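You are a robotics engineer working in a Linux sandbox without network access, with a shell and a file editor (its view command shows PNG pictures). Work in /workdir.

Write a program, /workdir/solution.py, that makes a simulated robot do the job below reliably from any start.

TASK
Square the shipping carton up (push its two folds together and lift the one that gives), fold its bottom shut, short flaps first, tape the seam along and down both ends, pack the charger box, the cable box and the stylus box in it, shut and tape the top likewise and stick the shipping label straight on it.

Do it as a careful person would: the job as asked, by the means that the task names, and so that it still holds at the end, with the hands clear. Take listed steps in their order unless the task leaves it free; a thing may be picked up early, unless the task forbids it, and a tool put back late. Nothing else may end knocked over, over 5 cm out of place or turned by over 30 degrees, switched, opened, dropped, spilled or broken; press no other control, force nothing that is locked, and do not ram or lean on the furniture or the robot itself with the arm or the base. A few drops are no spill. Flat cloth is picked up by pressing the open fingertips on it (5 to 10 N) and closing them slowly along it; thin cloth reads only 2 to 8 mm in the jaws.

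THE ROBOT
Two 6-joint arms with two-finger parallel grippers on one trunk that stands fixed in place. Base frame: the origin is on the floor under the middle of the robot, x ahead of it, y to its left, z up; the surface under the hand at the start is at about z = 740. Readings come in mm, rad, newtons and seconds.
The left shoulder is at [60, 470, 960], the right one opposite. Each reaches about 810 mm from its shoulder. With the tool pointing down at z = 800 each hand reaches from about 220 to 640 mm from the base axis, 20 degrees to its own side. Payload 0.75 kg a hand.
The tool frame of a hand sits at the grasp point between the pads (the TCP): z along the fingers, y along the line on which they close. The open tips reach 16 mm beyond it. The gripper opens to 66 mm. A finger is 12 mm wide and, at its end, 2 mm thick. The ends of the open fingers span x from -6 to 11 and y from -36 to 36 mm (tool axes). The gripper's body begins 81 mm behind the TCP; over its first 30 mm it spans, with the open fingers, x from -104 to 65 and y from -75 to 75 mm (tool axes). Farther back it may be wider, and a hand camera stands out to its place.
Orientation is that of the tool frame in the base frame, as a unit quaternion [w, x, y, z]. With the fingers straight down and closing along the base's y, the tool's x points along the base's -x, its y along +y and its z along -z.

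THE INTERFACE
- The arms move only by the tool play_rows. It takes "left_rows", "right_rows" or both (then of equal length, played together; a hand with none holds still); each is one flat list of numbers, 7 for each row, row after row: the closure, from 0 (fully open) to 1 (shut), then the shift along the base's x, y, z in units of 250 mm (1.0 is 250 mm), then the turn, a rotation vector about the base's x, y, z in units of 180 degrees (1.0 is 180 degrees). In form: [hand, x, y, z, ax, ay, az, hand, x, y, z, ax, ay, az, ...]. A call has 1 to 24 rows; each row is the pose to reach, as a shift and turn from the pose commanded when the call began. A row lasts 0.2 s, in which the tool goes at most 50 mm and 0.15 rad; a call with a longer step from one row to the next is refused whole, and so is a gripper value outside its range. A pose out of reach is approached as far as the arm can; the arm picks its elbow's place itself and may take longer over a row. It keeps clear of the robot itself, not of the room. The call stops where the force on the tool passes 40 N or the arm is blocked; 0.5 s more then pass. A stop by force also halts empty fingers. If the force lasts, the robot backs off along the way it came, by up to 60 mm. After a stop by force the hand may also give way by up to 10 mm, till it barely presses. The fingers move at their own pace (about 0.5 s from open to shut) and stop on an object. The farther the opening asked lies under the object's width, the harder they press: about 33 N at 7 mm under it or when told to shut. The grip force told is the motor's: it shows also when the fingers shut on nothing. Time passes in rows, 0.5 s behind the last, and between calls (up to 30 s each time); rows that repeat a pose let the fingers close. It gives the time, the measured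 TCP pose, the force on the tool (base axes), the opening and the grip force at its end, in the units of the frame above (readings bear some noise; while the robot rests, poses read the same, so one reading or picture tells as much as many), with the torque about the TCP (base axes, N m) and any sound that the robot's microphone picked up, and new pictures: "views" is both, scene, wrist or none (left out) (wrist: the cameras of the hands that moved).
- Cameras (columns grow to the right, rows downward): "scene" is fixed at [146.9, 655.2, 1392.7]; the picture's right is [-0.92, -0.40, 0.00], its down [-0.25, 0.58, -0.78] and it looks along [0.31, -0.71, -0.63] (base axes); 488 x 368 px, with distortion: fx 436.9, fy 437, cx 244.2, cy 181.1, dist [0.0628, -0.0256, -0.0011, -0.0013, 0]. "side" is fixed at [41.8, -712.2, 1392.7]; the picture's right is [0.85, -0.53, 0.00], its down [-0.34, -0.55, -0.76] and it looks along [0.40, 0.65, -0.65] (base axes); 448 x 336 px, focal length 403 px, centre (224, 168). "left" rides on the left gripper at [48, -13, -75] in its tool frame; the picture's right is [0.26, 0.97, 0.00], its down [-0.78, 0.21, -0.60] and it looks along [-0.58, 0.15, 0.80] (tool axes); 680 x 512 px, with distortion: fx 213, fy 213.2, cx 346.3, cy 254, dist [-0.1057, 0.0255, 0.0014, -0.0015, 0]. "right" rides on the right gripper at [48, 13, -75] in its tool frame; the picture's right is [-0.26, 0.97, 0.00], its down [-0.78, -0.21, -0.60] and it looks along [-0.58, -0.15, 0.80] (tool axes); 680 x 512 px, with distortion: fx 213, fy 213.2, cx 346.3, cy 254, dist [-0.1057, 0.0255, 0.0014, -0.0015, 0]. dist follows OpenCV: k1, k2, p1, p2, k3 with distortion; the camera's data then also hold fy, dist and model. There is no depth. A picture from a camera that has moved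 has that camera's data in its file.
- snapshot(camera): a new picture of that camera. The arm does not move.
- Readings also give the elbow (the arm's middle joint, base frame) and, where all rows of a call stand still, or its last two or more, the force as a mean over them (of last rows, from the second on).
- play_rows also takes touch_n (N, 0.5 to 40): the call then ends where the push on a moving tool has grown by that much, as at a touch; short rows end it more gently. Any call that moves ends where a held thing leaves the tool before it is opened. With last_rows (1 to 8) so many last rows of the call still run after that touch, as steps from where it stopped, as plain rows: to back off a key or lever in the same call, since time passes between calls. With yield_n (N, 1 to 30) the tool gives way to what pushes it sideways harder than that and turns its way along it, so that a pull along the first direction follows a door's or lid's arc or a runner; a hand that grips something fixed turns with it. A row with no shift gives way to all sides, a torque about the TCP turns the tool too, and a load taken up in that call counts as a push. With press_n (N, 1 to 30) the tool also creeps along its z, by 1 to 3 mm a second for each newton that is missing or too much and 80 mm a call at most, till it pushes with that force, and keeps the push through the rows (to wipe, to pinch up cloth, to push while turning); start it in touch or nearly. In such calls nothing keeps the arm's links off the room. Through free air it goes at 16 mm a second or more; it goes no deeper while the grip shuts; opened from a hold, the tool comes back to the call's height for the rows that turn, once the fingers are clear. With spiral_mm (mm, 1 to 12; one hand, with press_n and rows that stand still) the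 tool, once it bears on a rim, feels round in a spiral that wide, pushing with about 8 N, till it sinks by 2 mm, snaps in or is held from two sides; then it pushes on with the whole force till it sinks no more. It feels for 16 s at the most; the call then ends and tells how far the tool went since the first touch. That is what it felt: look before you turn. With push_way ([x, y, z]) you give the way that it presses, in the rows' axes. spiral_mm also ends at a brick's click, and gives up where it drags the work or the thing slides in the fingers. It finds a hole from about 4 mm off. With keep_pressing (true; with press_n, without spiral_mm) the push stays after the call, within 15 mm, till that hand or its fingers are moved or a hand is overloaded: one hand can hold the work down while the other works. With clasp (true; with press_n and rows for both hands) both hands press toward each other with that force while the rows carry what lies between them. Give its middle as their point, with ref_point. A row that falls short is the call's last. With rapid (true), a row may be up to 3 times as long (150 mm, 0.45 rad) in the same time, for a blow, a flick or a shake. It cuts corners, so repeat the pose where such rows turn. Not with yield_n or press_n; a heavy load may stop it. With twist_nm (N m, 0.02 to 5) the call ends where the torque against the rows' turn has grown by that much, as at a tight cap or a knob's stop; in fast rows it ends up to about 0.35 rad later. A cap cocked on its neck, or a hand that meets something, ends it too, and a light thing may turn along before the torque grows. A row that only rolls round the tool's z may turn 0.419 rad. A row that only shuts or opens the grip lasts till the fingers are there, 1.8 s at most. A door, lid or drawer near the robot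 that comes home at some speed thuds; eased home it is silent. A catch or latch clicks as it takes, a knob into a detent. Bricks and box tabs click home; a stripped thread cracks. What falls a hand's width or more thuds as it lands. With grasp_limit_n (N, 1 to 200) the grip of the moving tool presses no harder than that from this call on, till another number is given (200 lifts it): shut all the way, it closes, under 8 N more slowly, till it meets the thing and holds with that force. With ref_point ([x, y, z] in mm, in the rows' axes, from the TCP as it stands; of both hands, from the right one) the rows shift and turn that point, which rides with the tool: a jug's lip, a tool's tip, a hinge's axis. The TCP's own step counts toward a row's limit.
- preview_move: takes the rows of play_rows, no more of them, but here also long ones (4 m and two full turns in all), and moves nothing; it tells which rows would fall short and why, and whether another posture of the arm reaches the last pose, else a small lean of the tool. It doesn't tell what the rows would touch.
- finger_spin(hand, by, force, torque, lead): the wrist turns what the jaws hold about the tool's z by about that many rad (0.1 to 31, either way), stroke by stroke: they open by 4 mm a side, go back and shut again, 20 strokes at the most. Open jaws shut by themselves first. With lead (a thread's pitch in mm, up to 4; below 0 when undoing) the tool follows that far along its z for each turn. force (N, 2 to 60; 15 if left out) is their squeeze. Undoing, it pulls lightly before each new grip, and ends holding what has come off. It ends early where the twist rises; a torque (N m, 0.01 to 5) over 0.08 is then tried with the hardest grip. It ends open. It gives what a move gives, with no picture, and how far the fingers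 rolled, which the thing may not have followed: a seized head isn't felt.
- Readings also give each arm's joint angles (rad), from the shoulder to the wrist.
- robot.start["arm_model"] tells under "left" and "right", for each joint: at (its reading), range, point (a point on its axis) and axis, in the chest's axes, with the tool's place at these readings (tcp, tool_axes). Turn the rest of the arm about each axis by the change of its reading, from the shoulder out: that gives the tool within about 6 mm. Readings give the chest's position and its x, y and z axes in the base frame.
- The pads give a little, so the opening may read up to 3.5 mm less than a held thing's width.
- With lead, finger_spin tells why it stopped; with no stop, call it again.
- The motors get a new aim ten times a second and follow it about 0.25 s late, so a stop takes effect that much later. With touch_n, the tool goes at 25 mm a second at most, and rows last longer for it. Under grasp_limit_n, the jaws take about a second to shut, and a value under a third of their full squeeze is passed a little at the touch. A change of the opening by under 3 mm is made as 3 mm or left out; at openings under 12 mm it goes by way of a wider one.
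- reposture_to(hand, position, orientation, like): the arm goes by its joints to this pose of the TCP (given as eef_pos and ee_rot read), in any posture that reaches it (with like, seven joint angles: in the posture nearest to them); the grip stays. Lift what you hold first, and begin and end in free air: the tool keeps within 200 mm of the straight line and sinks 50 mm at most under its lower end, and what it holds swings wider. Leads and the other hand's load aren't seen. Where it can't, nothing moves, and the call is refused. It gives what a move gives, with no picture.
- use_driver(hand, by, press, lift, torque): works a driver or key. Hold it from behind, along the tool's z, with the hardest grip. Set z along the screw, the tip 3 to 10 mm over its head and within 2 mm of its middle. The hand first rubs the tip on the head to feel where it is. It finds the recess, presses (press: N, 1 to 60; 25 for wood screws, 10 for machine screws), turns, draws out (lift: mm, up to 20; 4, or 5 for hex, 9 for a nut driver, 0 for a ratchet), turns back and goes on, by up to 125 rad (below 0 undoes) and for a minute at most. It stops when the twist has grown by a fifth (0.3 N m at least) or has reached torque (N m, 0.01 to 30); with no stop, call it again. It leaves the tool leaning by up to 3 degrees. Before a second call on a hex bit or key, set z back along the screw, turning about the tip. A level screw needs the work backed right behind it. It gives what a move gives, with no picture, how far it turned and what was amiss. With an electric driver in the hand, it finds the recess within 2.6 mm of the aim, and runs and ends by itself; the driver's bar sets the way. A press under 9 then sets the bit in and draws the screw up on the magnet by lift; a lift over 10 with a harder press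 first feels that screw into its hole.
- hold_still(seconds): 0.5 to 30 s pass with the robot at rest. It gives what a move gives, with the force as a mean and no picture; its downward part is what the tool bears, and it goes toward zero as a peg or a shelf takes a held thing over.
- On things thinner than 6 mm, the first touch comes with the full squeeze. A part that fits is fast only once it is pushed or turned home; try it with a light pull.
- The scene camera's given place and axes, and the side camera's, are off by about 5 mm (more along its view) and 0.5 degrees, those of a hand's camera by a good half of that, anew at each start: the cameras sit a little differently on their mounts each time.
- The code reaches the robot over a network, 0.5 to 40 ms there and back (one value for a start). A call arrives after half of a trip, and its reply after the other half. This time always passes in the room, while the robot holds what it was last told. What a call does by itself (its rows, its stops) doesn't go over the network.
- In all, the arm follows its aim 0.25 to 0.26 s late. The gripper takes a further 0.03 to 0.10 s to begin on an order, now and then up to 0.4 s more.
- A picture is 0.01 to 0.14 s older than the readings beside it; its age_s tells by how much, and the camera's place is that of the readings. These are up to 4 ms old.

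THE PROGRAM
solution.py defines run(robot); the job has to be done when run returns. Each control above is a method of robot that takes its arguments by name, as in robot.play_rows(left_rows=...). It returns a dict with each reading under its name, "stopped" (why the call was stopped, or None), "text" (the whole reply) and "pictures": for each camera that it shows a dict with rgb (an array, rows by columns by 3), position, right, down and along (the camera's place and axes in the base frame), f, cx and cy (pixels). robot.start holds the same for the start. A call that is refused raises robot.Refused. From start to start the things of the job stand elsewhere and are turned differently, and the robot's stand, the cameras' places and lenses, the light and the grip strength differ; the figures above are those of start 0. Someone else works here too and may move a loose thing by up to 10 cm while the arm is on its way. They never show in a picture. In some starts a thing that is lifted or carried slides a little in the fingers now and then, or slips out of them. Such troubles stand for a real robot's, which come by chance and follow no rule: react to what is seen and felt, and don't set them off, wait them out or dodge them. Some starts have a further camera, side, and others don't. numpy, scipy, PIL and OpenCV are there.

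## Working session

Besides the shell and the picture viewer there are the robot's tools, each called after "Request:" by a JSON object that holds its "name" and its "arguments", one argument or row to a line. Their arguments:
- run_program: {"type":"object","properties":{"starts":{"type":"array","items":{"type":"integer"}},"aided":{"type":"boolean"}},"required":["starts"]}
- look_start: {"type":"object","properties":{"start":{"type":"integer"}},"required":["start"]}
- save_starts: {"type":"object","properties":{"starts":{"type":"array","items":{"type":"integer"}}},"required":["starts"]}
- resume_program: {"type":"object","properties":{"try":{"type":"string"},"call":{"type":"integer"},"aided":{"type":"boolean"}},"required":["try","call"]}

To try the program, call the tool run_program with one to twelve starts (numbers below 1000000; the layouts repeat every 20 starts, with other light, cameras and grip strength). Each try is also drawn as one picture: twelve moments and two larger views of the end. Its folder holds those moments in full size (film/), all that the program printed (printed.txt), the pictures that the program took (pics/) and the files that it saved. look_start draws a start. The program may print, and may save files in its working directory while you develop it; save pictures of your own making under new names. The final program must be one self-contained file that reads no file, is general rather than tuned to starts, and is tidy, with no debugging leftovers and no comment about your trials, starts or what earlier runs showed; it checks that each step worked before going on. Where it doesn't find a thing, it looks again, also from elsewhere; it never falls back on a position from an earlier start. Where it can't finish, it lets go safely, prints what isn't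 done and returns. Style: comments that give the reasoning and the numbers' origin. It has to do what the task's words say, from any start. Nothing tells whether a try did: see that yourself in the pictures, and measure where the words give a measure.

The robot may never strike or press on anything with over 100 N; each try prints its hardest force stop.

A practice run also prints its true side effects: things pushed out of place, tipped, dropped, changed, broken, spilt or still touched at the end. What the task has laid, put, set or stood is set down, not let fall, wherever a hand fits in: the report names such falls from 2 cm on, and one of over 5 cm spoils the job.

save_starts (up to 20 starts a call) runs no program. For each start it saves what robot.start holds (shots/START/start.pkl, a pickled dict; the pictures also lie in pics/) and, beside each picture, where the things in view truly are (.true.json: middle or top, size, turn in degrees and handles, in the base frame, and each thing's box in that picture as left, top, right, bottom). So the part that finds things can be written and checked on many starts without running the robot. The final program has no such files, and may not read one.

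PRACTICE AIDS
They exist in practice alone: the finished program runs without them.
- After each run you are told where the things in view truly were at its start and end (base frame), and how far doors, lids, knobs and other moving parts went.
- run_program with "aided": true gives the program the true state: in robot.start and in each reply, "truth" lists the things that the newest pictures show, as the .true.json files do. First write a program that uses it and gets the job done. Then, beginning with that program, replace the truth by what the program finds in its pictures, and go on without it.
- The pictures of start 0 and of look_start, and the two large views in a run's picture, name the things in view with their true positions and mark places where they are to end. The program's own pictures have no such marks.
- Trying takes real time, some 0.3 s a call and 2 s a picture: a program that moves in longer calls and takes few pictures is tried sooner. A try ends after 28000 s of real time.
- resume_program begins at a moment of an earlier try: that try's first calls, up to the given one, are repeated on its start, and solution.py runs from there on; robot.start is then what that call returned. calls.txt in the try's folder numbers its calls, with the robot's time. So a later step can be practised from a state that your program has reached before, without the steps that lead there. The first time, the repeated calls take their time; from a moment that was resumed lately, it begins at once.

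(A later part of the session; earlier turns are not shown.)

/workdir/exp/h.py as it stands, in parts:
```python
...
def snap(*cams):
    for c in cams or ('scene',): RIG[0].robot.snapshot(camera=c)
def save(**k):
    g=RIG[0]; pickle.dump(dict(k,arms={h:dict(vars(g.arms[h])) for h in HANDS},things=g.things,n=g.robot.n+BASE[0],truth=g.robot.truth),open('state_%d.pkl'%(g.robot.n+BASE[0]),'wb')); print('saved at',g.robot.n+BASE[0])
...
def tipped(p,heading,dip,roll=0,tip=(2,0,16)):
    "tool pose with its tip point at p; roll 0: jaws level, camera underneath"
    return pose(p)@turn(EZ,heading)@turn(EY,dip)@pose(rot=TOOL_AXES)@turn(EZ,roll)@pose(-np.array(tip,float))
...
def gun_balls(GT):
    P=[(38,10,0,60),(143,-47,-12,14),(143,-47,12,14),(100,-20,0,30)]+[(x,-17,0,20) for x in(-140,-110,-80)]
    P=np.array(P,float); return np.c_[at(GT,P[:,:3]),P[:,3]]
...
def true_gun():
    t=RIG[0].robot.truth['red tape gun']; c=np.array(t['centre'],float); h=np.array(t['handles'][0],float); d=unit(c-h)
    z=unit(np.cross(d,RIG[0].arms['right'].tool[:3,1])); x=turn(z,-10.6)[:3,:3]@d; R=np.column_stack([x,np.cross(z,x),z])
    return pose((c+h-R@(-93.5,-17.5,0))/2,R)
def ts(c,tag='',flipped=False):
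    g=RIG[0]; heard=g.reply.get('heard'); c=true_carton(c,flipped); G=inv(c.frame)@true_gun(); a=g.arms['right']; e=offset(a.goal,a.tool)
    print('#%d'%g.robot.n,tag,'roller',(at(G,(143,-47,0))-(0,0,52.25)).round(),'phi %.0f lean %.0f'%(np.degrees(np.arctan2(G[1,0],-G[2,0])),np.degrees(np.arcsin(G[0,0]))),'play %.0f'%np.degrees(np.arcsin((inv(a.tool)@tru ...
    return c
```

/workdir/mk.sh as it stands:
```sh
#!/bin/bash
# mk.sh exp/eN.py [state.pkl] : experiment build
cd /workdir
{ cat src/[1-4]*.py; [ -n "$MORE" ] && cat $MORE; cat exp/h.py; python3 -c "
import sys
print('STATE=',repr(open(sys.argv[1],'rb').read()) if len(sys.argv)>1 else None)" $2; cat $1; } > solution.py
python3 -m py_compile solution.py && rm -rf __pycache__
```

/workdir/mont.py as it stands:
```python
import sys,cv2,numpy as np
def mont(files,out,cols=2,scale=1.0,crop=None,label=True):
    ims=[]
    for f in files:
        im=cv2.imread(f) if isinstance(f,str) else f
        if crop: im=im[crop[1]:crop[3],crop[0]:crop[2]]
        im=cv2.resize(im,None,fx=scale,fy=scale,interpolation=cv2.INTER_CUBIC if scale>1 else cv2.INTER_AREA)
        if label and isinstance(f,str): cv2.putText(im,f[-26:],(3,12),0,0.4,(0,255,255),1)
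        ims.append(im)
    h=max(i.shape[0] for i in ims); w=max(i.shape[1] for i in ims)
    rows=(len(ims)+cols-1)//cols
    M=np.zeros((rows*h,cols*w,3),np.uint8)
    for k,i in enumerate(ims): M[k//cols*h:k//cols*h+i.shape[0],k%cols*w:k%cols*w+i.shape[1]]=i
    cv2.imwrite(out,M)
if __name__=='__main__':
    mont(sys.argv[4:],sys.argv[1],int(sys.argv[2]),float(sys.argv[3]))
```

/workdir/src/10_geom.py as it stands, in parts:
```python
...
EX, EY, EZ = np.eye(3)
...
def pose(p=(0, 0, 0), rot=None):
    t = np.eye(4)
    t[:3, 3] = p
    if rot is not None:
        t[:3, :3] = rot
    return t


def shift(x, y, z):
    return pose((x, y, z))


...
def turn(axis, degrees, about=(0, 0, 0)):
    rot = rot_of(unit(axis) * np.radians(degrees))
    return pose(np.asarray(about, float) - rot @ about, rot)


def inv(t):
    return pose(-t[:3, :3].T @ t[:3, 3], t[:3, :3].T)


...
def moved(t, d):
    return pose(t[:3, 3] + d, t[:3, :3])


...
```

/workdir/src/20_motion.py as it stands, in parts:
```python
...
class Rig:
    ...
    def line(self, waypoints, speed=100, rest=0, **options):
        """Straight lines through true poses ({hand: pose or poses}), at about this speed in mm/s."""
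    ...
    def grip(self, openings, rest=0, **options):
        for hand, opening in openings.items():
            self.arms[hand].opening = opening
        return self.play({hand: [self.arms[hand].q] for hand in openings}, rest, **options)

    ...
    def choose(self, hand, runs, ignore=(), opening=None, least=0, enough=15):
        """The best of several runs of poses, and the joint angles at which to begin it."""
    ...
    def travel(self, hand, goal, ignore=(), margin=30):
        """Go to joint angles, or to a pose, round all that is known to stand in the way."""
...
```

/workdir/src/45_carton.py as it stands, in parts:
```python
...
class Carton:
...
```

```bash
cd /workdir && cat src/30_view.py src/40_calibrate.py src/45_carton.py
```

```text
# ------------------------------------------------------------------- pictures

class View:
    """A picture with its camera's lens and pose (x right, y down, z along)."""

    def __init__(self, picture):
        self.rgb = np.asarray(picture["rgb"], np.float32)
        # Differences of logarithms depend neither on the brightness nor on the colour cast.
        self.log = np.log(cv2.GaussianBlur(self.rgb, (0, 0), 0.8) + 6)
        self.focal = vec(picture["f"], picture.get("fy", picture["f"]))
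        self.centre = vec(picture["cx"], picture["cy"])
        self.dist = np.asarray(picture.get("dist", np.zeros(5)), float)
        u, _, v = np.linalg.svd(np.column_stack([picture["right"], picture["down"], picture["along"]]))
        self.camera = pose(picture["position"], u @ v)
        self.free = np.ones(self.rgb.shape[:2], np.uint8)

    def project(self, points, camera=None):
        """Pixels of points; far off the picture for those behind the lens or outside its field."""
        camera = self.camera if camera is None else camera
        c = (points - camera[:3, 3]) @ camera[:3, :3]
        depth = np.maximum(c[..., 2], 1.0)
        x, y = c[..., 0] / depth, c[..., 1] / depth
        r2 = x * x + y * y
        k1, k2, p1, p2 = self.dist[:4]
        scale = 1 + k1 * r2 + k2 * r2 * r2
        pixels = np.stack([x * scale + 2 * p1 * x * y + p2 * (r2 + 2 * x * x),
                           y * scale + p1 * (r2 + 2 * y * y) + 2 * p2 * x * y], -1) * self.focal + self.centre
        pixels[(c[..., 2] <= 1) | (r2 > (6 if k2 > 0 else 1))] = -1000
        return pixels

    def rays(self, pixels):
        """Directions in the base frame that the pixels look along."""
        lens = np.array([[self.focal[0], 0, self.centre[0]], [0, self.focal[1], self.centre[1]], [0, 0, 1]])
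        plain = cv2.undistortPointsIter(np.asarray(pixels, float).reshape(-1, 1, 2), lens, self.dist, None, None,
                                        (cv2.TERM_CRITERIA_COUNT, 30, 0))[:, 0]
        return np.c_[plain, np.ones(len(plain))] @ self.camera[:3, :3].T

    def on_plane(self, pixels, height):
        rays = self.rays(pixels)
        eye = self.camera[:3, 3]
        return eye + rays * ((height - eye[2]) / np.minimum(rays[:, 2], -1e-3))[:, None]

    def sample(self, image, pixels, border=0):
        flat = np.asarray(pixels, np.float32).reshape(-1, 2)
        padded = np.r_[flat, np.zeros((-len(flat) % 1024, 2), np.float32)].reshape(-1, 1024, 2)
        out = cv2.remap(image, padded, None, cv2.INTER_LINEAR, borderValue=border)
        return out.reshape((-1,) + image.shape[2:])[:len(flat)].reshape(pixels.shape[:-1] + image.shape[2:])

    def sees(self, pixels):
        return self.sample(self.free * 255, pixels) == 255

    def hide(self, balls):
        """Mark what lies behind these balls as not seen."""
        height, width = self.free.shape
        grid = np.dstack(np.meshgrid(np.arange(1.5, width, 4), np.arange(1.5, height, 4)))
        hidden = behind(self.camera[:3, 3], self.rays(grid), balls).reshape(grid.shape[:2])
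        self.free[np.kron(hidden, np.ones((4, 4)))[:height, :width] > 0] = 0

    def across(self, points, tangents, camera=None):
        """Pixels of points on edges, and the edges' normals there: outward where a face lies to the left."""
        pixels = self.project(points, camera)
        along = self.project(points + tangents, camera) - pixels
        along /= np.linalg.norm(along, axis=-1, keepdims=True) + 1e-9
        return pixels, np.stack([-along[..., 1], along[..., 0]], -1)

    def edges(self, image, points, tangents, reach, camera=None, signed=True, least=0.05):
        """The strongest step of the image within reach (pixels) across each edge point."""
        pixels, normals = self.across(points, tangents, camera)
        s = np.arange(-reach - 1.5, reach + 1.6, 0.5)
        grid = pixels[:, None] + normals[:, None] * s[:, None]
        sideways = normals[:, None, ::-1] * (1.5, -1.5)
        profile = sum(self.sample(image, grid + k * sideways) for k in (-1, 0, 1)) / 3
        step, s = profile[:, :-4] - profile[:, 4:], s[2:-2]
        step = step if signed else np.linalg.norm(step.reshape(step.shape[:2] + (-1,)), axis=2)
        # Very strong steps count little more than clear ones, so that the nearer of two wins.
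        k = np.argmax(np.minimum(step, 0.3 + 0.2 * step) * np.exp(-0.5 * (s / reach) ** 2), 1).clip(1, len(s) - 2)
        a, b, c = (step[np.arange(len(k)), k + d] for d in (-1, 0, 1))
        found = s[k] + 0.5 * np.clip((a - c) / (2 * (a - 2 * b + c) - 1e-9), -0.5, 0.5)
        seen = self.sees(grid).all(1)
        return pixels + normals * found[:, None], normals, seen & (b > least) & (b >= np.maximum(a, c)), seen


def behind(eye, rays, balls):
    """Which rays from the eye meet one of the balls (those round the eye itself apart)."""
    centres = balls[:, :3] - eye
    distance = np.linalg.norm(centres, axis=1)
    cos = np.sqrt(1 - np.minimum(balls[:, 3] / distance, 1) ** 2)
    outside = distance > balls[:, 3] + 5
    rays = rays / np.linalg.norm(rays, axis=1, keepdims=True)
    return (rays @ (centres / distance[:, None]).T > cos)[:, outside].any(1)


def edge_points(segments, count):
    """Points spread over the segments, and the segments' directions at them."""
    segments = np.asarray(segments, float)
    s = np.linspace(0.07, 0.93, count)[:, None]
    points = segments[:, None, 0] * (1 - s) + segments[:, None, 1] * s
    along = segments[:, 1] - segments[:, 0]
    return points.reshape(-1, 3), np.repeat(along / np.linalg.norm(along, axis=1, keepdims=True), count, 0)


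def placed_camera(view, arm, error=None):
    """The true pose of a hand's camera when it took the view."""
    error = arm.error if error is None else error
    told = inv(forward(arm.hand, view.joints)) @ view.told
    return arm.true(view.joints, error) @ nudged(told, error[9:])


def look(rig, hand):
    arm = rig.arms[hand]
    view = View(rig.robot.snapshot(camera=hand)["pictures"][hand])
    view.hand, view.told, view.joints = hand, view.camera, arm.joints
    view.camera = placed_camera(view, arm)
    view.hide(np.vstack([a.balls(a.joints, a.width) for a in rig.arms.values()]))
    return view


def viewpoints(rig, hand, target, distances, tilts, count=400):
    """Joint angles, found by chance, at which the hand points at the target from free air."""
    arm, random, found = rig.arms[hand], np.random.default_rng(1), []
    for _ in range(count):
        z = (turn(EZ, random.uniform(0, 360)) @ turn(EX, random.uniform(*tilts)))[:3, :3] @ -EZ
        tool = aim(target - z * random.uniform(*distances), z, random.normal(size=3))
        for flip in (False, True):
            q = arm.solve(tool, flip)
            if slack(q) > 0.2 and abs(q[3]) < 1.5 and abs(q[5]) < 2.2 and abs(q[4]) > 0.25 and rig.room(hand, q) > 30:
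                found.append(q)
    return found


# ---------------------------------------------------------------- calibration
# The flat carton is the pattern. Its frame: origin on the table under its middle, x toward the top
# flaps, y toward the left fold. It is 370 x 254 mm; the long flaps reach to 127, the short to 123.

def flat_outline():
    """The flat carton's upper edges, the card to their left; the first ten make the outline."""
    def top(x, y):
        return x, y, 12.5 if y < 35 else 11.5 - 0.03 * (y - 38)
    outline = [(127, -182, 127, 32), (123, 38, 123, 182), (53, -182, 127, -182), (123, 182, 53, 182)]
    slots = [(127, 32, 53, 32), (53, 38, 123, 38)]
    folds = [(-48, -185, 48, -185), (48, 185, -48, 185)]

    def mirrored(lines):
        return lines + [(-c, d, -a, b) for a, b, c, d in lines]
    return [(top(a, b), top(c, d)) for a, b, c, d in mirrored(outline) + folds + mirrored(slots)]


def card_image(view):
    """Card is brighter than the wood, and yellower."""
    return 2 * view.log[..., 1] - view.log[..., 0]


def slopes(view, image, blur):
    smooth = cv2.GaussianBlur(image, (0, 0), blur)
    return np.dstack([cv2.Sobel(smooth, cv2.CV_32F, *d) / 8 * view.free for d in ((1, 0), (0, 1))])


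def find_flat(view, x=(230, 600), y=(-480, -60), yaw=(-40, 50)):
    """The flat carton's pose that fits the view best, roughly."""
    slope = slopes(view, card_image(view), 3.5)
    points, tangents = edge_points(flat_outline()[:10], 5)
    spots = np.dstack(np.meshgrid(np.arange(*x, 8), np.arange(*y, 8), TABLE)[:3]).reshape(-1, 1, 3)
    best = (-np.inf, None)
    for angle in np.arange(*yaw, 3):
        turned = turn(EZ, angle)
        pixels, normals = view.across(spots + at(turned, points), at(turned, tangents))
        score = np.clip(-(view.sample(slope, pixels) * normals).sum(2), -0.01, 0.025).sum(1)
        best = max(best, (score.max(), pose(spots[score.argmax(), 0]) @ turned), key=lambda b: b[0])
    return best[1]


def locate_camera(view, flat, degrees):
    """The camera's pose over the flat carton and its covariance; None if the edges do not fit."""
    points, tangents = edge_points(flat_outline(), 14)
    points, tangents = at(flat, points), tangents @ flat[:3, :3].T
    image = card_image(view)
    slope = slopes(view, image, 2.5)

    def score(d):
        pixels, normals = view.across(points[:140:2], tangents[:140:2], nudged(view.camera, d))
        return np.clip(-(view.sample(slope, pixels) * normals).sum(1), 0, 0.03).sum()

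    steps = np.radians(np.arange(-degrees, degrees + 0.1, 1.5))
    d = max((vec(0, 0, 0, *w) for w in itertools.product(steps, repeat=3)), key=score)
    for reach in (12, 10, 7, 5, 3, 2.5):
        pixels, normals, good, seen = view.edges(image, points, tangents, reach, nudged(view.camera, d))
        good[140:] &= reach <= 5
        if good.sum() < 40:
            return None

        def misfit(d):
            return np.r_[((view.project(points, nudged(view.camera, d)) - pixels) * normals).sum(1)[good], d[:3] / 30]

        fit = optimize.least_squares(misfit, d, loss="soft_l1", f_scale=reach / 6, x_scale=[1] * 3 + [0.005] * 3)
        d = fit.x
    if (np.abs(fit.fun) < 0.7).sum() < 0.65 * seen.sum():
        return None
    return inv(flat) @ nudged(view.camera, d), np.linalg.inv(fit.jac.T @ fit.jac)


# How large each error may be, from the task sheet: joints (rad), foot, camera place (mm) and axes.
ERROR_SIZE = np.r_[np.radians([0.5, 0.5, 0.5, 3, 3, 3]), 4, 4, 4, 2.5, 2.5, 2.5, np.radians([0.3] * 3)]


def adjust(rig, sightings, flat):
    """Fit the arms' errors and the carton's pose to the sightings; gives that pose and their misfits."""
    noise = np.diag(np.r_[[0.7] * 3, [0.002] * 3] ** 2)
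    weights = [np.linalg.inv(np.linalg.cholesky(spread + noise)) for _, _, spread in sightings]

    def misfit(x):
        errors = dict(zip(HANDS, x[3:].reshape(2, -1) * ERROR_SIZE))
        return np.concatenate([weight @ offset(placed_camera(view, rig.arms[view.hand], errors[view.hand]),
                                               flat_pose(*x[:3]) @ seen)
                               for (view, seen, _), weight in zip(sightings, weights)] + [x[3:]])

    start = np.concatenate([flat[:2, 3], [yaw_of(flat)]] + [rig.arms[hand].error / ERROR_SIZE for hand in HANDS])
    fit = optimize.least_squares(misfit, start, loss="soft_l1", f_scale=2.5)
    for hand, error in zip(HANDS, fit.x[3:].reshape(2, -1) * ERROR_SIZE):
        rig.arms[hand].error = error
    return flat_pose(*fit.x[:3]), np.linalg.norm(fit.fun[:6 * len(sightings)].reshape(-1, 6), axis=1)


def park(rig, hand):
    """High up on the hand's own side, out of the other's way."""
    rig.travel(hand, vec(0.35, -0.35, 1.75, 0, 1.65, 0.35))


def calibrate(rig):
    """Look at the flat carton from many postures. Gives its pose and the views."""
    views, sightings, flat = [], [], None
    for hand in HANDS:
        rig.reposture(hand, rig.arms[hand].joints)
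    rig.travel("right", aim((330, -270, 1090), (0.1, 0, -1), EY))
    park(rig, "left")
    for hand in ("right", "left"):
        arm = rig.arms[hand]
        if flat is None:
            flat = find_flat(look(rig, hand))
        choice = viewpoints(rig, hand, flat[:3, 3], (220, 420), (0, 60), 1500)
        visited, count = [], 0
        while count < 7 and len(visited) < 14 and choice:
            # Postures that differ most tell the joints' errors apart best.
            q = max(choice, key=lambda q: min((np.linalg.norm((q - v) * (2, 2, 2, 1, 1, 0.5)) for v in visited),
                                              default=-np.abs(q - arm.q).sum()))
            visited.append(q)
            rig.travel(hand, q)
            views.append(look(rig, hand))
            sighting = locate_camera(views[-1], flat, 3 if count >= 2 else 9)
            print(hand, np.round(q, 1), sighting is not None)
            if sighting is not None:
                count += 1
                sightings.append((views[-1],) + sighting)
                flat, misfits = adjust(rig, sightings, flat)
        park(rig, hand)
    print(np.round(misfits, 1))
    for view in views:
        view.camera = placed_camera(view, rig.arms[view.hand])
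    return flat, views


# ----------------------------------------------------------------- the carton
# Its frame: origin in its middle, y along the seams toward its left end, z toward the flaps that
# are worked on. The sizes are measured on the flat carton; the walls are hinged at their inner faces.

LONG, WIDE, BOARD, FLAP = 220.0, 150.0, 3.5, 76.0
FAR, LEFT, NEAR, RIGHT = range(4)
RIM = (50.5, 47.0, 50.5, 47.0)          # the flaps' creases, from the middle
SPAN = (LONG, WIDE, LONG, WIDE)
UPPER_FLAPS, LOWER_FLAPS = 0, 1


class Carton:
    def __init__(self, frame, skew=0.0):
        self.frame = frame
        self.skew = skew                 # degrees by which the end walls stand off square
        self.flaps = np.zeros((2, 4))    # degrees by which each flap is folded in

    def wall(self, side):
        """A wall's frame: origin in the middle of the board, x outward, z as the carton's."""
        s = np.radians(self.skew)
        place = (shift(0, LONG / 2, 0) @ turn(EZ, 90 + self.skew) if side % 2
                 else shift(WIDE / 2 * np.cos(s), WIDE / 2 * np.sin(s), 0))
        return self.frame @ turn(EZ, 180 * (side // 2)) @ place @ shift(BOARD / 2, 0, 0)

    def flap(self, side, end=UPPER_FLAPS, angle=None):
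        """A flap's frame: origin in the middle of its crease, x out of its outer face, z toward its edge."""
        angle = self.flaps[end, side] if angle is None else angle
        return self.wall(side) @ turn(EX, 180 * end) @ shift(0, 0, RIM[side]) @ turn(EY, -angle)

    def panels(self):
        """Middle and size of each wall and flap."""
        return [(self.wall(k), (BOARD, SPAN[k], 2 * RIM[k])) for k in range(4)] + [
            (self.flap(k, end) @ shift(0, 0, FLAP / 2), (BOARD, SPAN[k] - 6, FLAP)) for end in (0, 1) for k in range(4)]

    def blocks(self):
        return [block(*panel) for panel in self.panels()]
```

```bash
cd /workdir && for e in e5 e6 e17 e18 e20 e21 e22 e23 e26 e27 e28; do echo "#### $e"; cat exp/$e.py; done; cat o pv ld.py
```

```text
#### e5
def main(g,S):
    g.things['unknown']=[block(shift(400,0,TABLE),(1000,2000,180)),block(shift(780,-200,TABLE),(500,1200,540))]
    t=time.process_time()
    flat,views=calibrate(g)
    print(flat[:3,3],yaw_of(flat),time.process_time()-t); st()
    for h in HANDS: e=g.arms[h].error; print(h,np.degrees(e[:6]),e[6:12],np.degrees(e[12:]))
    snap()
    pickle.dump(views,open('views.pkl','wb')) if 0 else None
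    save(flat=flat)
#### e6
def main(g,S):
    truth_things(g); flat=S['flat']@shift(0,-1,0)
    g.grip({'left':0},grasp_limit_n=200)
    runs=[[moved(T,(0,10,80)),moved(T,(0,6,0)),T] for s in (1,-1) for T in [flat@tipped((0,186,0.5),-90,dip,90*s,(4,0,16)) for dip in (45,48)]]
    L,q=g.choose('left',runs,ignore=['table'])
    g.travel('left',q); g.settle('left'); g.line({'left':L[1]}); g.line({'left':moved(L[1],(0,0,-6))}); st('pressed')
    def fold(a,r=150): return vec(0,-35-r*np.cos(np.radians(a)),3.7+r*np.sin(np.radians(a)))
    def T(a,s=1,r=150): return flat@tipped(fold(a,r),90,62-a*.25,90*s,(4,-33*s,16))
    runs=[[moved(T(2,s),(0,-12,80)),moved(T(2,s),(0,-6,0)),moved(T(2,s),(0,0,0))]+[T(a,s) for a in(10,30,50,70,90)] for s in(1,-1)]
    R,q=g.choose('right',runs,ignore=['table'],least=-5); s=1 if R is runs[0] else -1
    g.travel('right',q); g.settle('right'); g.line({'right':R[1]}); g.settle('right',within=.7); st('down')
    L0=moved(L[2],(0,0,-6))
    g.line({'left':L0,'right':R[2]},speed=30); st('touch')
    g.line({'right':moved(R[2],(0,20,0)),'left':moved(L0,(0,-9,0))},speed=50); st('push')
    for a in(4,6,10): g.line({'right':moved(T(a,s),(0,19,0))},speed=50); st(a)
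    for a in(20,30,40,50,60,70,80,90):
        g.line({'right':moved(T(a,s),(0,7,0)),'left':moved(L0,(0,-3,0))},speed=50); st(a)
        if a in(30,90): snap('right','left','scene'); save(flat=flat,s=s)
    g.line({'right':moved(g.arms['right'].goal,(0,-120,40))},speed=40); snap(); st('released')
    g.robot.hold_still(seconds=10); st('later')
#### e17
def main(g,S):
    s=S['s']; snap('scene'); flat=S['flat']
    def fold(a,r=150): return vec(0,-35-r*np.cos(np.radians(a)),3.7+r*np.sin(np.radians(a)))
    def T(a,r=150): return flat@tipped(fold(a,r),90,62-min(a,90)*.25+max(a-90,0)*.6,90*s,(4,-33*s,16))
    c=Carton(flat@shift(0,75,78.5)@turn(EY,-90))
    g.line({'right':moved(T(90,146),(0,7,0))},speed=40)
    L=g.arms['left'].goal
    g.line({'left':[moved(L,(0,30,10)),moved(L,(-60,200,90))]})
    g.line({'right':[moved(T(a,146),(0,5,0)) for a in(100,110,120,128,134)]},speed=50,rest=20); c=cs(c,'over')
    g.line({'right':[moved(T(a,146),(0,5,0)) for a in range(130,79,-10)]+[moved(T(75),(0,-50,30))]},speed=70); snap('scene'); c=cs(c,'rel')
    g.things['carton']=c.blocks(); save(c=vars(c))
    end=flat_pose(370,-170,0,TABLE+126.5)
    def tip(k):
        F=blend(c.frame,end,k); t=np.radians(90*k); F[2,3]=TABLE+126.5*np.sin(t)+76*np.cos(t); return F
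    runs=[]
    for dip in(35,45,55):
        for sg in(1,-1):
            f=c.flap(RIGHT); d=np.radians(dip); z=-f[:3,2]*np.cos(d)-f[:3,1]*np.sin(d)
            G=aim(at(f,(0,0,55)),z,sg*f[:3,0])@shift(-2,0,-12)
            runs.append([G@shift(0,0,-60)]+[tip(k/9)@inv(c.frame)@G for k in range(10)])
    g.grip({'right':24})
    R,q=g.choose('right',runs,ignore=['carton'])
    g.travel('right',q); g.settle('right'); g.line({'right':R[1]}); g.settle('right'); c=cs(c,'at'); g.grip({'right':0}); c1=cs(c,'grip')
    for a,b in((2,5),(5,8),(8,11)): g.line({'right':R[a:b]}); c1=cs(c1,b)
    g.grip({'right':24}); g.line({'right':R[-1]@shift(0,0,-70)}); snap('scene'); c=cs(c1,'stands')
    g.things['carton']=c.blocks(); save(c=vars(c))
    g.grip({'right':0})
    def P(side,f,yaw,roll):
        F=c.flap(side,angle=f); hd=yaw_of(c.wall(side))+180+yaw
        return tipped(at(F,(BOARD/2,0,np.interp(f,(0,90,140),(55,45,35)))),hd,np.interp(f,(0,90,150),(35,55,75)),roll,(4,0,16))
    A=list(range(-20,151,10)); runs={}
    for h,side,yaws in(('left',LEFT,(0,15)),('right',RIGHT,(0,-15))):
        runs[h],q=g.choose(h,[[P(side,f,y,r) for f in A] for y in yaws for r in(0,90,-90,180)],ignore=['carton','arm']); g.travel(h,q)
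    g.settle(*HANDS)
    for top in(90,120,150):
        k=A.index(top)+1
        g.line({h:runs[h][1:k] for h in HANDS},speed=80); c1=cs(c,top)
        g.line({h:runs[h][k-1:3:-1] for h in HANDS},speed=80); c1=cs(c,'rel')
    g.line({h:moved(runs[h][3],(0,0,80)) for h in HANDS}); snap('scene','right'); c=cs(c,'end'); save(c=vars(c))
#### e18
def main(g,S):
    snap('scene'); c=Carton(None); vars(c).update(S['c'])
    end=flat_pose(370,-130,0,TABLE+126.5)
    def tip(k):
        F=blend(c.frame,end,k); t=np.radians(90*k); F[2,3]=TABLE+126.5*np.sin(t)+76*np.cos(t); return F
    runs=[]
    for dip in(35,45,55):
        for sg in(1,-1):
            f=c.flap(RIGHT); d=np.radians(dip); z=-f[:3,2]*np.cos(d)-f[:3,1]*np.sin(d)
            G=aim(at(f,(0,0,55)),z,sg*f[:3,0])@shift(-2,0,-12)
            r=[G@shift(0,0,-60)]+[tip(k/9)@inv(c.frame)@G for k in range(10)]
            runs.append(r+[moved(r[-1],(0,0,50))])
    g.grip({'right':24})
    R,q=g.choose('right',runs,ignore=['carton'])
    g.travel('right',q); g.settle('right'); g.line({'right':R[1]}); g.settle('right'); c=cs(c,'at'); g.grip({'right':0}); c1=cs(c,'grip')
    g.line({'right':R[2:11]}); c1=cs(Carton(end),'up')
    g.grip({'right':24}); g.line({'right':R[-1]}); snap('scene'); c=cs(c1,'stands')
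    g.things['carton']=c.blocks(); save(c=vars(c))
    g.grip({'right':0})
    def P(side,f,yaw,roll):
        F=c.flap(side,angle=f); hd=yaw_of(c.wall(side))+180+yaw
        return tipped(at(F,(BOARD/2,0,np.interp(f,(0,90,140),(55,45,35)))),hd,np.interp(f,(0,90,150),(35,55,75)),roll,(4,0,16))
    A=list(range(-20,151,10)); runs={}
    for h,side,yaws in(('left',LEFT,(0,15)),('right',RIGHT,(0,-15))):
        runs[h],q=g.choose(h,[[P(side,f,y,r) for f in A] for y in yaws for r in(0,90,-90,180)],ignore=['carton','arm']); g.travel(h,q)
    g.settle(*HANDS)
    for top in(90,120,150):
        k=A.index(top)+1
        g.line({h:runs[h][1:k] for h in HANDS},speed=80); c1=cs(c,top)
        g.line({h:runs[h][k-1:3:-1] for h in HANDS},speed=80); c1=cs(c,'rel')
    g.line({h:moved(runs[h][3],(0,0,80)) for h in HANDS}); snap('scene','right'); c=cs(c,'end'); save(c=vars(c))
#### e20
def main(g,S):
    snap('scene'); c=Carton(None); vars(c).update(S['c']); g.things['carton']=c.blocks()
    y0=yaw_of(c.frame)
    g.travel('left',moved(g.arms['left'].goal,(0,150,40)))
    for side in(RIGHT,LEFT):
        W=c.wall(side)@shift(0,0,RIM[side])
        def P(w,depth,lean,s):
            # outer fingertip 3 mm off the wall
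            return W@shift(4,0,-depth)@turn(EY,-lean)@aim((0,0,0),-EZ,s*EX)@shift(-2,-s*w/2,-14)
        runs=[[P(50,-60,l,s),P(50,0,l,s),P(50,40,l,s),P(10,40,l,s)] for l in(0,10,-10) for s in(1,-1)]
        g.grip({'right':50})
        R,q=g.choose('right',runs,ignore=['carton']); i=[r is R for r in runs].index(True); l=(0,10,-10)[i//2]; s=(1,-1)[i%2]; print(l,s)
        g.travel('right',q); g.settle('right'); g.line({'right':R[1]}); cs(c,'0'); g.line({'right':R[2]}); cs(c,'40')
        for w in(35,24,16,8):
            g.arms['right'].opening=w; g.line({'right':P(w,40,l,s)},rest=2); cs(c,w); print(g.arms['right'].width,g.reply['right_finger_force'])
            if w in(16,) and side==LEFT: break
        if side==LEFT: g.robot.hold_still(seconds=15)
        g.arms['right'].opening=50; g.line({'right':[P(50,40,l,s),P(50,-60,l,s)]}); c=cs(c,'rel'); g.things['carton']=c.blocks()
    g.robot.hold_still(seconds=20); snap('scene'); c=cs(c,'later'); save(c=vars(c))
#### e21
def main(g,S):
    snap('scene'); c=Carton(None); vars(c).update(S['c']); g.things['carton']=c.blocks()
    y0=yaw_of(c.frame); g.grip({'right':0})
    def P(side,f,hd,dip,roll):
        F=c.flap(side,angle=f)
        return tipped(at(F,(BOARD/2+2,0,55)),y0+hd,dip,roll,(2,0,14))
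    A=list(range(-20,101,10)); runs={}
    for h,side,hds,dips in(('left',NEAR,(-65,-50),(40,45)),('right',FAR,(115,130,150),(45,55,65))):
        runs[h],q=g.choose(h,[[P(side,f,y,d,r) for f in A] for y in hds for d in dips for r in(0,90,-90,180)],ignore=['carton','arm']); g.travel(h,q)
    g.settle(*HANDS)
    k0=1
    for top in(30,70,100):
        k=A.index(top)+1
        ok=g.line({h:runs[h][k0:k] for h in HANDS},speed=60); c1=cs(c,top); k0=k
        if not ok: return
    g.robot.hold_still(seconds=10)
    g.line({h:runs[h][k-1:4:-1]+[moved(runs[h][4],(0,0,50))] for h in HANDS},speed=80); snap('scene'); c=cs(c1,'rel')
    g.things['carton']=c.blocks(); save(c=vars(c))
    def H(z,y=20,roll=0): return c.frame@tipped((0,y,52.25+z),-90,45,roll,(4,0,16))
    g.grip({'left':66}); park(g,'right')
    R,q=g.choose('left',[[H(70,roll=r),H(0,roll=r)] for r in(0,180)],ignore=['carton']); g.travel('left',q); g.settle('left'); cs(c,'above')
    for z in(20,0,-5): g.line({'left':moved(R[1],(0,0,z))}); c1=cs(c,z)
    snap('left','scene'); c=cs(c1,'held'); g.things['carton']=c.blocks(); save(c=vars(c))
    F=pick_gun(g); GT=gun_in_tool(); print(GT); g.arms['right'].load=gun_balls(GT); cs(c,'gun'); save(c=vars(c),GT=GT,F=F)
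#### e22
def main(g,S):
    snap('scene'); c=Carton(None); vars(c).update(S['c']); g.things['carton']=c.blocks()
    def H(z,dip,roll,y=20): return c.frame@tipped((0,y,52.25+z),-90,dip,roll,(4,0,16))
    g.grip({'left':66}); park(g,'right')
    R,q=g.choose('left',[[H(70,d,r),H(0,d,r)] for r in(0,180) for d in(40,45,50,55,60)],ignore=['carton']); g.travel('left',q); g.settle('left'); cs(c,'above'); print(R[1])
    for z in(20,0,-5): g.line({'left':moved(R[1],(0,0,z))}); c1=cs(c,z)
    snap('left','scene'); c=cs(c1,'held'); g.things['carton']=c.blocks(); save(c=vars(c))
    F=pick_gun(g); GT=gun_in_tool(); print(GT); g.arms['right'].load=gun_balls(GT); cs(c,'gun'); save(c=vars(c),GT=GT,F=F)
#### e23
def main(g,S):
    a=g.arms['right']; c=Carton(None); vars(c).update(S['c'])
    g.line({'left':moved(g.arms['left'].goal,(0,0,-15))}); snap('scene'); c=cs(c,'held'); g.things['carton']=c.blocks()
    g.line({'right':moved(a.goal,(-40,0,40))}); T=a.goal; print(T)
    T=aim(T[:3,3],-EZ,T[:3,1])
    for t in(0,40,70):
        g.line({'right':turn(T[:3,1],-t,T[:3,3])@T}); gun_tilt()
    g.line({'right':turn(T[:3,1],-40,T[:3,3])@T}); gun_tilt()
    GT=gun_in_tool(); a.load=gun_balls(GT)
    def U(y,z,phi): return c.frame@shift(0,y,52.25+z)@turn(EX,phi)@pose(rot=np.column_stack([-EZ,EY,EX]))@shift(-143,47,0)@inv(GT)
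    g.line({'right':[moved(a.goal,(0,0,150)),U(-40,60,30)]}); g.settle('right'); sr('over'); snap('scene'); gun_tilt(); GT=gun_in_tool(); save(c=vars(c),GT=GT,F=S['F'])
    g.line({'right':U(-40,2,30)},speed=30); cs(c,'press'); gun_tilt()
    for y in(-60,-100):
        g.line({'right':U(y,2,30)},speed=40); cs(c,y); gun_tilt()
    snap('left','scene')
    g.line({'right':U(-130,40,30)},speed=40); cs(c,'off'); snap('left','right','scene'); print(g.robot.truth.keys()); gst()
#### e26
def main(g,S):
    a=g.arms['right']; c=Carton(None); vars(c).update(S['c']); snap('scene'); GT=inv(a.tool)@true_gun()
    def U(y,z,phi): return c.frame@shift(0,y,52.25+z)@turn(EX,phi)@pose(rot=np.column_stack([-EZ,EY,EX]))@shift(-143,47,0)@inv(GT)
    def go(y,z,phi,speed=40): g.line({'right':U(y,z,phi)},speed=speed); ts(c,(y,z,phi))
    go(-40,-6,30); go(-110,-6,30); go(-125,0,50); go(-138,0,72); go(-135,-12,72); go(-116,-12,72); go(-116,-55,72); snap('left')
    for phi in(65,58,50): go(-116,-55,phi,60)
    go(-170,-55,50); go(-200,40,30)
    g.line({'left':moved(g.arms['left'].goal,(0,0,70))}); snap('left','scene'); c=cs(c,'free')
    def H(y,z): return c.frame@tipped((0,y,z),-90,20,0,(4,0,16))
    g.line({'left':[H(150,120),H(150,-30)]}); g.line({'left':H(113-75,-30)},speed=50); g.line({'left':[H(100,-30),H(100,120)]}); snap('scene'); c=cs(c,'pushed')
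    g.things['carton']=c.blocks(); save(c=vars(c),F=S['F'])
#### e27
def main(g,S):
    a=g.arms['right']; c=Carton(None); vars(c).update(S['c']); snap('scene'); GT=inv(a.tool)@true_gun()
    def U(y,z,phi): return c.frame@shift(0,y,52.25+z)@turn(EX,phi)@pose(rot=np.column_stack([-EZ,EY,EX]))@shift(-143,47,0)@inv(GT)
    def go(y,z,phi,speed=40): g.line({'right':U(y,z,phi)},speed=speed); ts(c,(y,z,phi))
    go(-220,-60,20,100); snap('right'); go(-200,60,0,100)
    T=a.goal; g.line({'right':[turn(T[:3,1],-t,T[:3,3])@T for t in(42,12)]}); GT=inv(a.tool)@true_gun(); gun_tilt(); a.load=gun_balls(GT)
    g.grip({'left':0}); g.travel('left',moved(g.arms['left'].goal,(-30,200,-30)))
    go(0,40,0,100); go(160,30,0,100); GT=inv(a.tool)@true_gun(); go(160,-55,0,100)
    runs=[[moved(T,(0,0,50)),T] for hd in(-40,-50) for d in(35,45) for r in(0,90,-90,180) for T in[c.frame@tipped((-60,75,52.25),hd,d,r,(4,0,16))]]
    R,q=g.choose('left',runs,ignore=['carton'],least=-5); g.travel('left',q,margin=10); g.line({'left':moved(R[1],(0,0,-25))}); cs(c,'hold'); save(c=vars(c),F=S['F'])
    for y in(125,110,95,80): 
        go(y,-55,0)
        if g.reply.get('heard'): break
    y-=8; go(y,-55,0); go(y,-30,0); go(y,-10,0); snap('left','scene'); go(130,5,0); go(130,22,0); go(105,22,10); go(105,-4,20); go(20,-4,20); snap('left','scene'); save(c=vars(c),F=S['F'])
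    for phi in(0,-20,-30,-40,-50): go(0,0,phi,60)
    snap('left'); go(-30,10,-50); snap('left'); go(-50,40,-50); snap('left')
#### e28
def main(g,S):
    a=g.arms['right']; c=Carton(None); vars(c).update(S['c']); snap('scene'); a.load=gun_balls(inv(a.tool)@true_gun())
    def U(y,z,phi,p=(143,-47,0)): return c.frame@shift(0,y,52.25+z)@turn(EX,phi)@pose(rot=np.column_stack([-EZ,EY,EX]))@pose(-np.array(p))@inv(true_gun())@a.tool
    def go(y,z,phi,speed=40,**k): g.line({'right':U(y,z,phi,**k)},speed=speed); ts(c,(y,z,phi))
    g.grip({'left':0})
    runs=[[moved(T,(0,0,50)),T] for hd in(-40,-50) for d in(35,45) for r in(0,90,-90,180) for T in[c.frame@tipped((-60,75,52.25),hd,d,r,(4,0,16))]]
    R,q=g.choose('left',runs,ignore=['carton'],least=-5); g.travel('left',q,margin=10); g.line({'left':moved(R[1],(0,0,-25))})
    go(-40,40,20,100); go(-40,-2,20); go(-45,-2,25); go(-80,-2,25)
    go(-110,-2,25); go(-120,18,30); go(-140,10,80); go(-140,-5,80); go(-118,-5,80); go(-116,-20,80); go(-116,-50,80); save(c=vars(c),F=S['F'])
    for phi in(60,50,40,30,20,10,0): go(-104,-30,phi,60,p=(132,-22,0))
    go(-104,-60,0,p=(132,-22,0)); go(-130,-60,0,p=(132,-22,0))
    for y in(-170,-185,-200,-215): go(y,-60,0)
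#!/bin/bash
cd /workdir; D=$(ls -d runs/* | tail -1); echo $D; cat $D/out.txt
#!/bin/bash
# pv N cols scale : montage of the newest run's last N pictures
cd /workdir; D=$(ls -d runs/* | tail -1); python3 mont.py v/a.png ${2:-3} ${3:-0.7} $(ls $D/pics/*.png | sort | tail -$1)
import glob,pickle,json,os
for f in sorted(glob.glob('/workdir/src/*.py')): exec(compile(open(f).read(),f,'exec'))
from mont import mont
np.set_printoptions(precision=2,suppress=True,linewidth=200)
def last(k=1): return sorted(glob.glob('runs/*'))[-k]
def rpose(r,h):
    w,x,y,z=r[h+'_ee_rot']; return pose(r[h+'_eef_pos'],Rotation.from_quat([x,y,z,w]).as_matrix())
def q6(r,h): return np.array(r[h+'_joint angles'])[[0,1,3,4,5,6]]
def things(s):
    T={}
    for f in glob.glob(f'shots/{s}/pics/*.true.json'):
        for t in json.load(open(f))['things']: T[t['name']]=t
    return T
def load(D): return pickle.load(open(D+'/log.pkl','rb'))
def plane(v,T,u0,u1,v0,v1,s=2,grid=20,gain=1.0):
    "picture of the plane z=0 of frame T; columns = T's x, rows = T's y"
    X,Y=np.meshgrid(np.arange(u0,u1,1/s),np.arange(v0,v1,1/s)); P=at(T,np.dstack([X,Y,0*X]))
    im=np.clip(v.sample(v.rgb,v.project(P))*gain,0,255).astype(np.uint8)[:,:,::-1].copy()
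    if grid:
        for x in range(-1000,1000,grid):
            if u0<x<u1: im[::3,int((x-u0)*s)]=(0,255,255); cv2.putText(im,str(x),(int((x-u0)*s)+1,10),0,.33,(0,0,255),1)
            if v0<x<v1: im[int((x-v0)*s),::3]=(0,255,255); cv2.putText(im,str(x),(0,int((x-v0)*s)-1),0,.33,(0,0,255),1)
    return im
def views(f):
    out=[]
    for d in pickle.load(open(f,'rb')):
        v=View.__new__(View); vars(v).update(d); out.append(v)
    return out
def bgr(v): return np.clip(v.rgb,0,255).astype(np.uint8)[:,:,::-1].copy()
exec(open('/workdir/exp/h.py').read().replace('precision=1','precision=1'))
class _R: pass
def replay(D,n):
    "Rig-like state at reply n of run D"
    L=load(D); R=_R(); R.truth={}; R.n=n
    for d in L[:n]:
        for t in d.get('truth') or []: R.truth[t['name']]=dict(t,n=d['n'])
        if 'left_eef_pos' in d: R.start=d
    g=Rig(R); RIG[:]=[g]
    for h in HANDS: g.arms[h].error=L[n-1]['err'][h]
    return g
```

```bash
cd /workdir && cat > exp/e28.py <<'E'
def main(g,S):
    a=g.arms['right']; c=Carton(None); vars(c).update(S['c']); snap('scene'); a.load=gun_balls(inv(a.tool)@true_gun())
    def U(y,z,phi,p=(143,-47,0)): return c.frame@shift(0,y,52.25+z)@turn(EX,phi)@pose(rot=np.column_stack([-EZ,EY,EX]))@pose(-np.array(p))@inv(true_gun())@a.tool
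    def go(y,z,phi,speed=40,**k): g.line({'right':U(y,z,phi,**k)},speed=speed); ts(c,(y,z,phi))
    g.grip({'left':0})
    runs=[[moved(T,(0,0,50)),T] for hd in(-40,-50) for d in(35,45) for r in(0,90,-90,180) for T in[c.frame@tipped((-60,75,52.25),hd,d,r,(4,0,16))]]
    R,q=g.choose('left',runs,ignore=['carton'],least=-5); g.travel('left',q,margin=10); g.line({'left':moved(R[1],(0,0,-25))})
    go(-40,40,20,100); go(-40,-2,20); go(-45,-2,25); go(-80,-2,25)
    go(-110,-2,25); go(-125,10,30); go(-150,5,40); go(-150,-10,70); go(-145,-12,75); go(-116,-12,75); go(-116,-35,75);go(-116,-55,75); save(c=vars(c),F=S['F'])
    for phi in(60,50,40,30,20,10,0): go(-104,-30,phi,60,p=(132,-22,0))
    go(-104,-60,0,p=(132,-22,0)); go(-130,-60,0,p=(132,-22,0))
    for y in(-170,-185,-200,-215): go(y,-60,0)
    go(-215,80,0,100); snap('side','right','scene')
E
./mk.sh exp/e28.py runs/039_start14/state_230.pkl
```

```text
(no output)
```

Request:
{"name": "resume_program", "arguments": {
  "try": "039_start14",
  "call": 230,
  "aided": true
}}

```text
start 14: the program ran to its end; ended at 483 s after 33 calls; force stops 0; side effects: ship carton front bottom is still touched; ship gun is still touched; picture: runs/044_start14/film.png
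truly, at the start (base frame, mm): shipping carton middle [424.0, -91.0, 742.0], turned -92.0 degrees; charger box middle [356.0, 84.0, 758.0], turned 37.0 degrees; shipping carton inside top [380.0, -89.0, 818.0], turned -92.0 degrees; cable box middle [357.0, 255.0, 752.0], turned 98.0 degrees; stylus box middle [258.0, 123.0, 751.0], turned -97.0 degrees; shipping label middle [526.0, 179.0, 815.0], turned -107.0 degrees; shipping carton left bottom flap middle [341.0, -53.0, 748.0], turned to 0.0 degrees (shut 90.0, open 0.0); shipping carton front bottom flap middle [335.0, -88.0, 742.0], turned to 0.0 degrees (shut 90.0, open 0.0); shipping carton left wall middle [426.0, -56.0, 748.0], turned to 2.0 degrees (shut 90.0, open 0.0); label feeder middle [551.0, 172.0, 777.0], turned -107.0 degrees; shipping carton back bottom flap middle [330.0, -238.0, 751.0], turned to 0.0 degrees (shut 90.0, open 0.0); shipping carton back wall middle [419.0, -241.0, 751.0], turned to 178.0 degrees (shut 90.0, open 0.0); shipping carton left top flap middle [510.0, -59.0, 748.0], turned to 0.0 degrees (shut 90.0, open 0.0); shipping carton front top flap middle [513.0, -94.0, 742.0], turned to 0.0 degrees (shut 90.0, open 0.0); shipping carton back top flap middle [508.0, -244.0, 751.0], turned to 0.0 degrees (shut 90.0, open 0.0); leaflet middle [704.0, -155.0, 873.0], turned -108.0 degrees
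truly, at the end (base frame, mm): shipping carton middle [291.0, -211.0, 866.0], turned -97.0 degrees; charger box middle [253.0, 292.0, 758.0], turned -1.0 degrees; shipping carton inside top [367.0, -220.0, 911.0], turned -97.0 degrees; cable box middle [357.0, 255.0, 752.0], turned 98.0 degrees; stylus box middle [258.0, 123.0, 751.0], turned -97.0 degrees; shipping label middle [526.0, 179.0, 815.0], turned -107.0 degrees; shipping carton left bottom flap middle [375.0, -149.0, 905.0], turned to 102.9 degrees (shut 90.0, open 0.0); shipping carton front bottom flap middle [329.0, -215.0, 917.0], turned to 90.6 degrees (shut 90.0, open 0.0); shipping carton left wall middle [381.0, -112.0, 866.0], turned to 87.9 degrees (shut 90.0, open 0.0); shipping carton back bottom flap middle [405.0, -231.0, 917.0], turned to 90.4 degrees (shut 90.0, open 0.0); red tape gun middle [338.0, -388.0, 1146.0], turned 73.0 degrees; shipping carton left top flap middle [381.0, -112.0, 782.0], turned to -0.0 degrees (shut 90.0, open 0.0); shipping carton front top flap middle [291.0, -211.0, 778.0], turned to -0.1 degrees (shut 90.0, open 0.0); shipping carton back wall middle [442.0, -236.0, 866.0], turned to 92.1 degrees (shut 90.0, open 0.0); shipping carton right wall middle [352.0, -334.0, 866.0], turned to 87.9 degrees (shut 90.0, open 0.0); shipping carton back top flap middle [442.0, -236.0, 778.0], turned to 0.4 degrees (shut 90.0, open 0.0)
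truly, parts that move: shipping carton left bottom flap turns from 90 (shut) to 0 (open) degrees: 0 at the start, 0 to 102.9 on the way, 102.9 at the end; shipping carton front bottom flap turns from 90 (shut) to 0 (open) degrees: 0 at the start, 0 to 90.6 on the way, 90.6 at the end; shipping carton left wall turns from 90 (shut) to 0 (open) degrees: 2 at the start, 2 to 87.9 on the way, 87.9 at the end; shipping carton back bottom flap turns from 90 (shut) to 0 (open) degrees: 0 at the start, 0 to 90.4 on the way, 90.4 at the end; shipping carton back wall turns from 90 (shut) to 0 (open) degrees: 178 at the start, 92.1 to 178 on the way, 92.1 at the end; shipping carton left top flap turns from 90 (shut) to 0 (open) degrees: 0 at the start, 0 to 0 on the way, -0 at the end; shipping carton front top flap turns from 90 (shut) to 0 (open) degrees: 0 at the start, -0.3 to 1.1 on the way, -0.1 at the end; shipping carton back top flap turns from 90 (shut) to 0 (open) degrees: 0 at the start, 0 to 0.5 on the way, 0.4 at the end
```

```bash
cd /workdir && ./o
```

```text
runs/044_start14
   choose left 16 16 gap 117 [ 1.2  0.6  1.1 -0.3  0.7 -1.2]
#5 (-40, 40, 20) roller [ -4. -40.  40.] phi 20 lean 0 play -6 e [-3. -6.  0.] C [ 366. -224.] 
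#6 (-40, -2, 20) roller [ -1. -22.  12.] phi 25 lean 1 play -2 e [-4. -5.  9.] C [ 366. -224.] rip
#7 (-45, -2, 25) roller [ -1. -29.  12.] phi 30 lean 2 play 0 e [-5. -3.  8.] C [ 366. -224.] 
#8 (-80, -2, 25) roller [ -2. -65.  11.] phi 28 lean 1 play 0 e [-5. -1.  9.] C [ 366. -224.] rip
#9 (-110, -2, 25) roller [ -1. -95.  12.] phi 28 lean 2 play 1 e [-5.  0.  9.] C [ 366. -224.] rip
#10 (-125, 10, 30) roller [  -5. -121.   15.] phi 30 lean 0 play 0 e [-4.  0.  4.] C [ 366. -224.] 
#11 (-150, 5, 40) roller [  -8. -140.    9.] phi 41 lean 1 play 0 e [-6.  5.  2.] C [ 366. -224.] 
#12 (-150, -10, 70) roller [  -9. -133.    5.] phi 71 lean 0 play -0 e [-4. 12. 10.] C [ 366. -224.] 
#13 (-145, -12, 75) roller [  -8. -127.    6.] phi 76 lean 0 play -1 e [-4. 12. 12.] C [ 366. -224.] 
#14 (-116, -12, 75) roller [  -6. -100.   14.] phi 78 lean 1 play -0 e [-3. 11. 14.] C [ 367. -223.] 
#15 (-116, -35, 75) roller [ -4. -92.  14.] phi 83 lean 1 play 4 e [-3. 12. 18.] C [ 367. -223.] 
#16 (-116, -55, 75) roller [ -6. -87.  16.] phi 88 lean 1 play 11 e [-2. 11. 20.] C [ 367. -223.] 
saved at 246
#17 (-104, -30, 60) roller [ -9. -64.  14.] phi 76 lean 0 play 19 e [-1.  7. 15.] C [ 366. -223.] 
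#18 (-104, -30, 50) roller [-29. -56.  10.] phi 67 lean -4 play 28 e [-3.  6. 12.] C [ 366. -223.] 
#19 (-104, -30, 40) roller [  38. -217. -119.] phi 12 lean 11 play -0 e [-5. -1. -1.] C [ 367. -223.] snap
#20 (-104, -30, 30) roller [   2. -131.  -55.] phi 28 lean 2 play -2 e [-4. -4.  0.] C [ 367. -223.] 
#21 (-104, -30, 20) roller [   0. -141.  -50.] phi 17 lean 2 play -5 e [-4. -6.  3.] C [ 367. -223.] 
#22 (-104, -30, 10) roller [   1. -143.  -41.] phi 8 lean 2 play -6 e [ -3. -11.   5.] C [ 367. -223.] 
#23 (-104, -30, 0) roller [  -3. -145.  -32.] phi -1 lean 0 play -7 e [ -2. -11.   8.] C [ 367. -223.] 
#24 (-104, -60, 0) roller [  10. -167.  -39.] phi -5 lean 3 play -11 e [ -1. -17.  27.] C [ 367. -223.] 
#25 (-130, -60, 0) roller [   9. -170.  -46.] phi -0 lean 3 play -12 e [ -2. -14.  24.] C [ 367. -223.] 
#26 (-170, -60, 0) roller [   8. -168.  -49.] phi 2 lean 3 play -10 e [-2. -9. 11.] C [ 367. -223.] 
#27 (-185, -60, 0) roller [   3. -177.  -55.] phi 2 lean 2 play -8 e [-3. -6.  6.] C [ 367. -223.] 
#28 (-200, -60, 0) roller [   3. -181.  -61.] phi 4 lean 2 play -5 e [-4. -4.  2.] C [ 367. -223.] 
#29 (-215, -60, 0) roller [   4. -191.  -61.] phi 5 lean 3 play -1 e [-5. -2.  1.] C [ 367. -223.] 
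#30 (-215, 80, 0) roller [  -6. -214.   83.] phi 0 lean 0 play -2 e [-4. -3.  4.] C [ 367. -223.] 
```

```bash
cd /workdir && cat lay.py && python3 lay.py && ls v
```

```text
from ld import *
ims=[]
for s in range(20):
    T=things(s); im=np.full((235,400,3),255,np.uint8); k=.3
    px=lambda p: np.int32(np.c_[(520-p[:,1])*k,(790-p[:,0])*k])
    def rect(F,sx,sy,c,cx=0,cy=0): cv2.polylines(im,[px(at(F,[(cx+a*sx/2,cy+b*sy/2,0) for a,b in((1,1),(1,-1),(-1,-1),(-1,1))]))],True,c,1)
    P=lambda n: flat_pose(*T[n]['centre'][:2],T[n]['yaw'])
    for v in range(-700,600,100): cv2.polylines(im,[px(np.array([[0,v],[800,v]]))],0,(235,235,235) if v else (170,170,170))
    for v in range(100,800,100): cv2.polylines(im,[px(np.array([[v,-900],[v,600]]))],0,(235,235,235))
    rect(flat_pose(0,0,0),350,1240,(90,90,90))
    for h in HANDS: cv2.circle(im,tuple(px(shoulder(h)[None])[0].tolist()),int(590*k),(200,230,200))
    if 'shipping carton' in T: F=P('shipping carton')@turn(EZ,90)@shift(0,-75,0); rect(F,254,370,(0,120,200))
    else: t=T['shipping carton inside']; rect(flat_pose(*t['top'][:2],t['yaw']+90)@shift(44,-75,0),254,370,(0,120,200))
    for n,c in(('charger box',(120,120,120)),('cable box',(255,0,0)),('stylus box',(0,0,0)),('label feeder',(120,0,120)),('shipping label',(200,0,200)),('leaflet',(0,150,0))):
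        if n in T: rect(P(n),*T[n]['size'][:2],c)
    if 'red tape gun' in T: G=P('red tape gun'); rect(G,107,107,(0,0,255),38,10); rect(G,307,23,(0,0,255),0,-17)
    cv2.putText(im,str(s),(2,14),0,.5,(0,0,0),1); cv2.rectangle(im,(0,0),(399,234),(0,0,0)); ims.append(im)
cv2.imwrite('v/a.png',np.vstack([np.hstack(ims[i:i+4]) for i in range(0,20,4)]))
a.png
b.png
```

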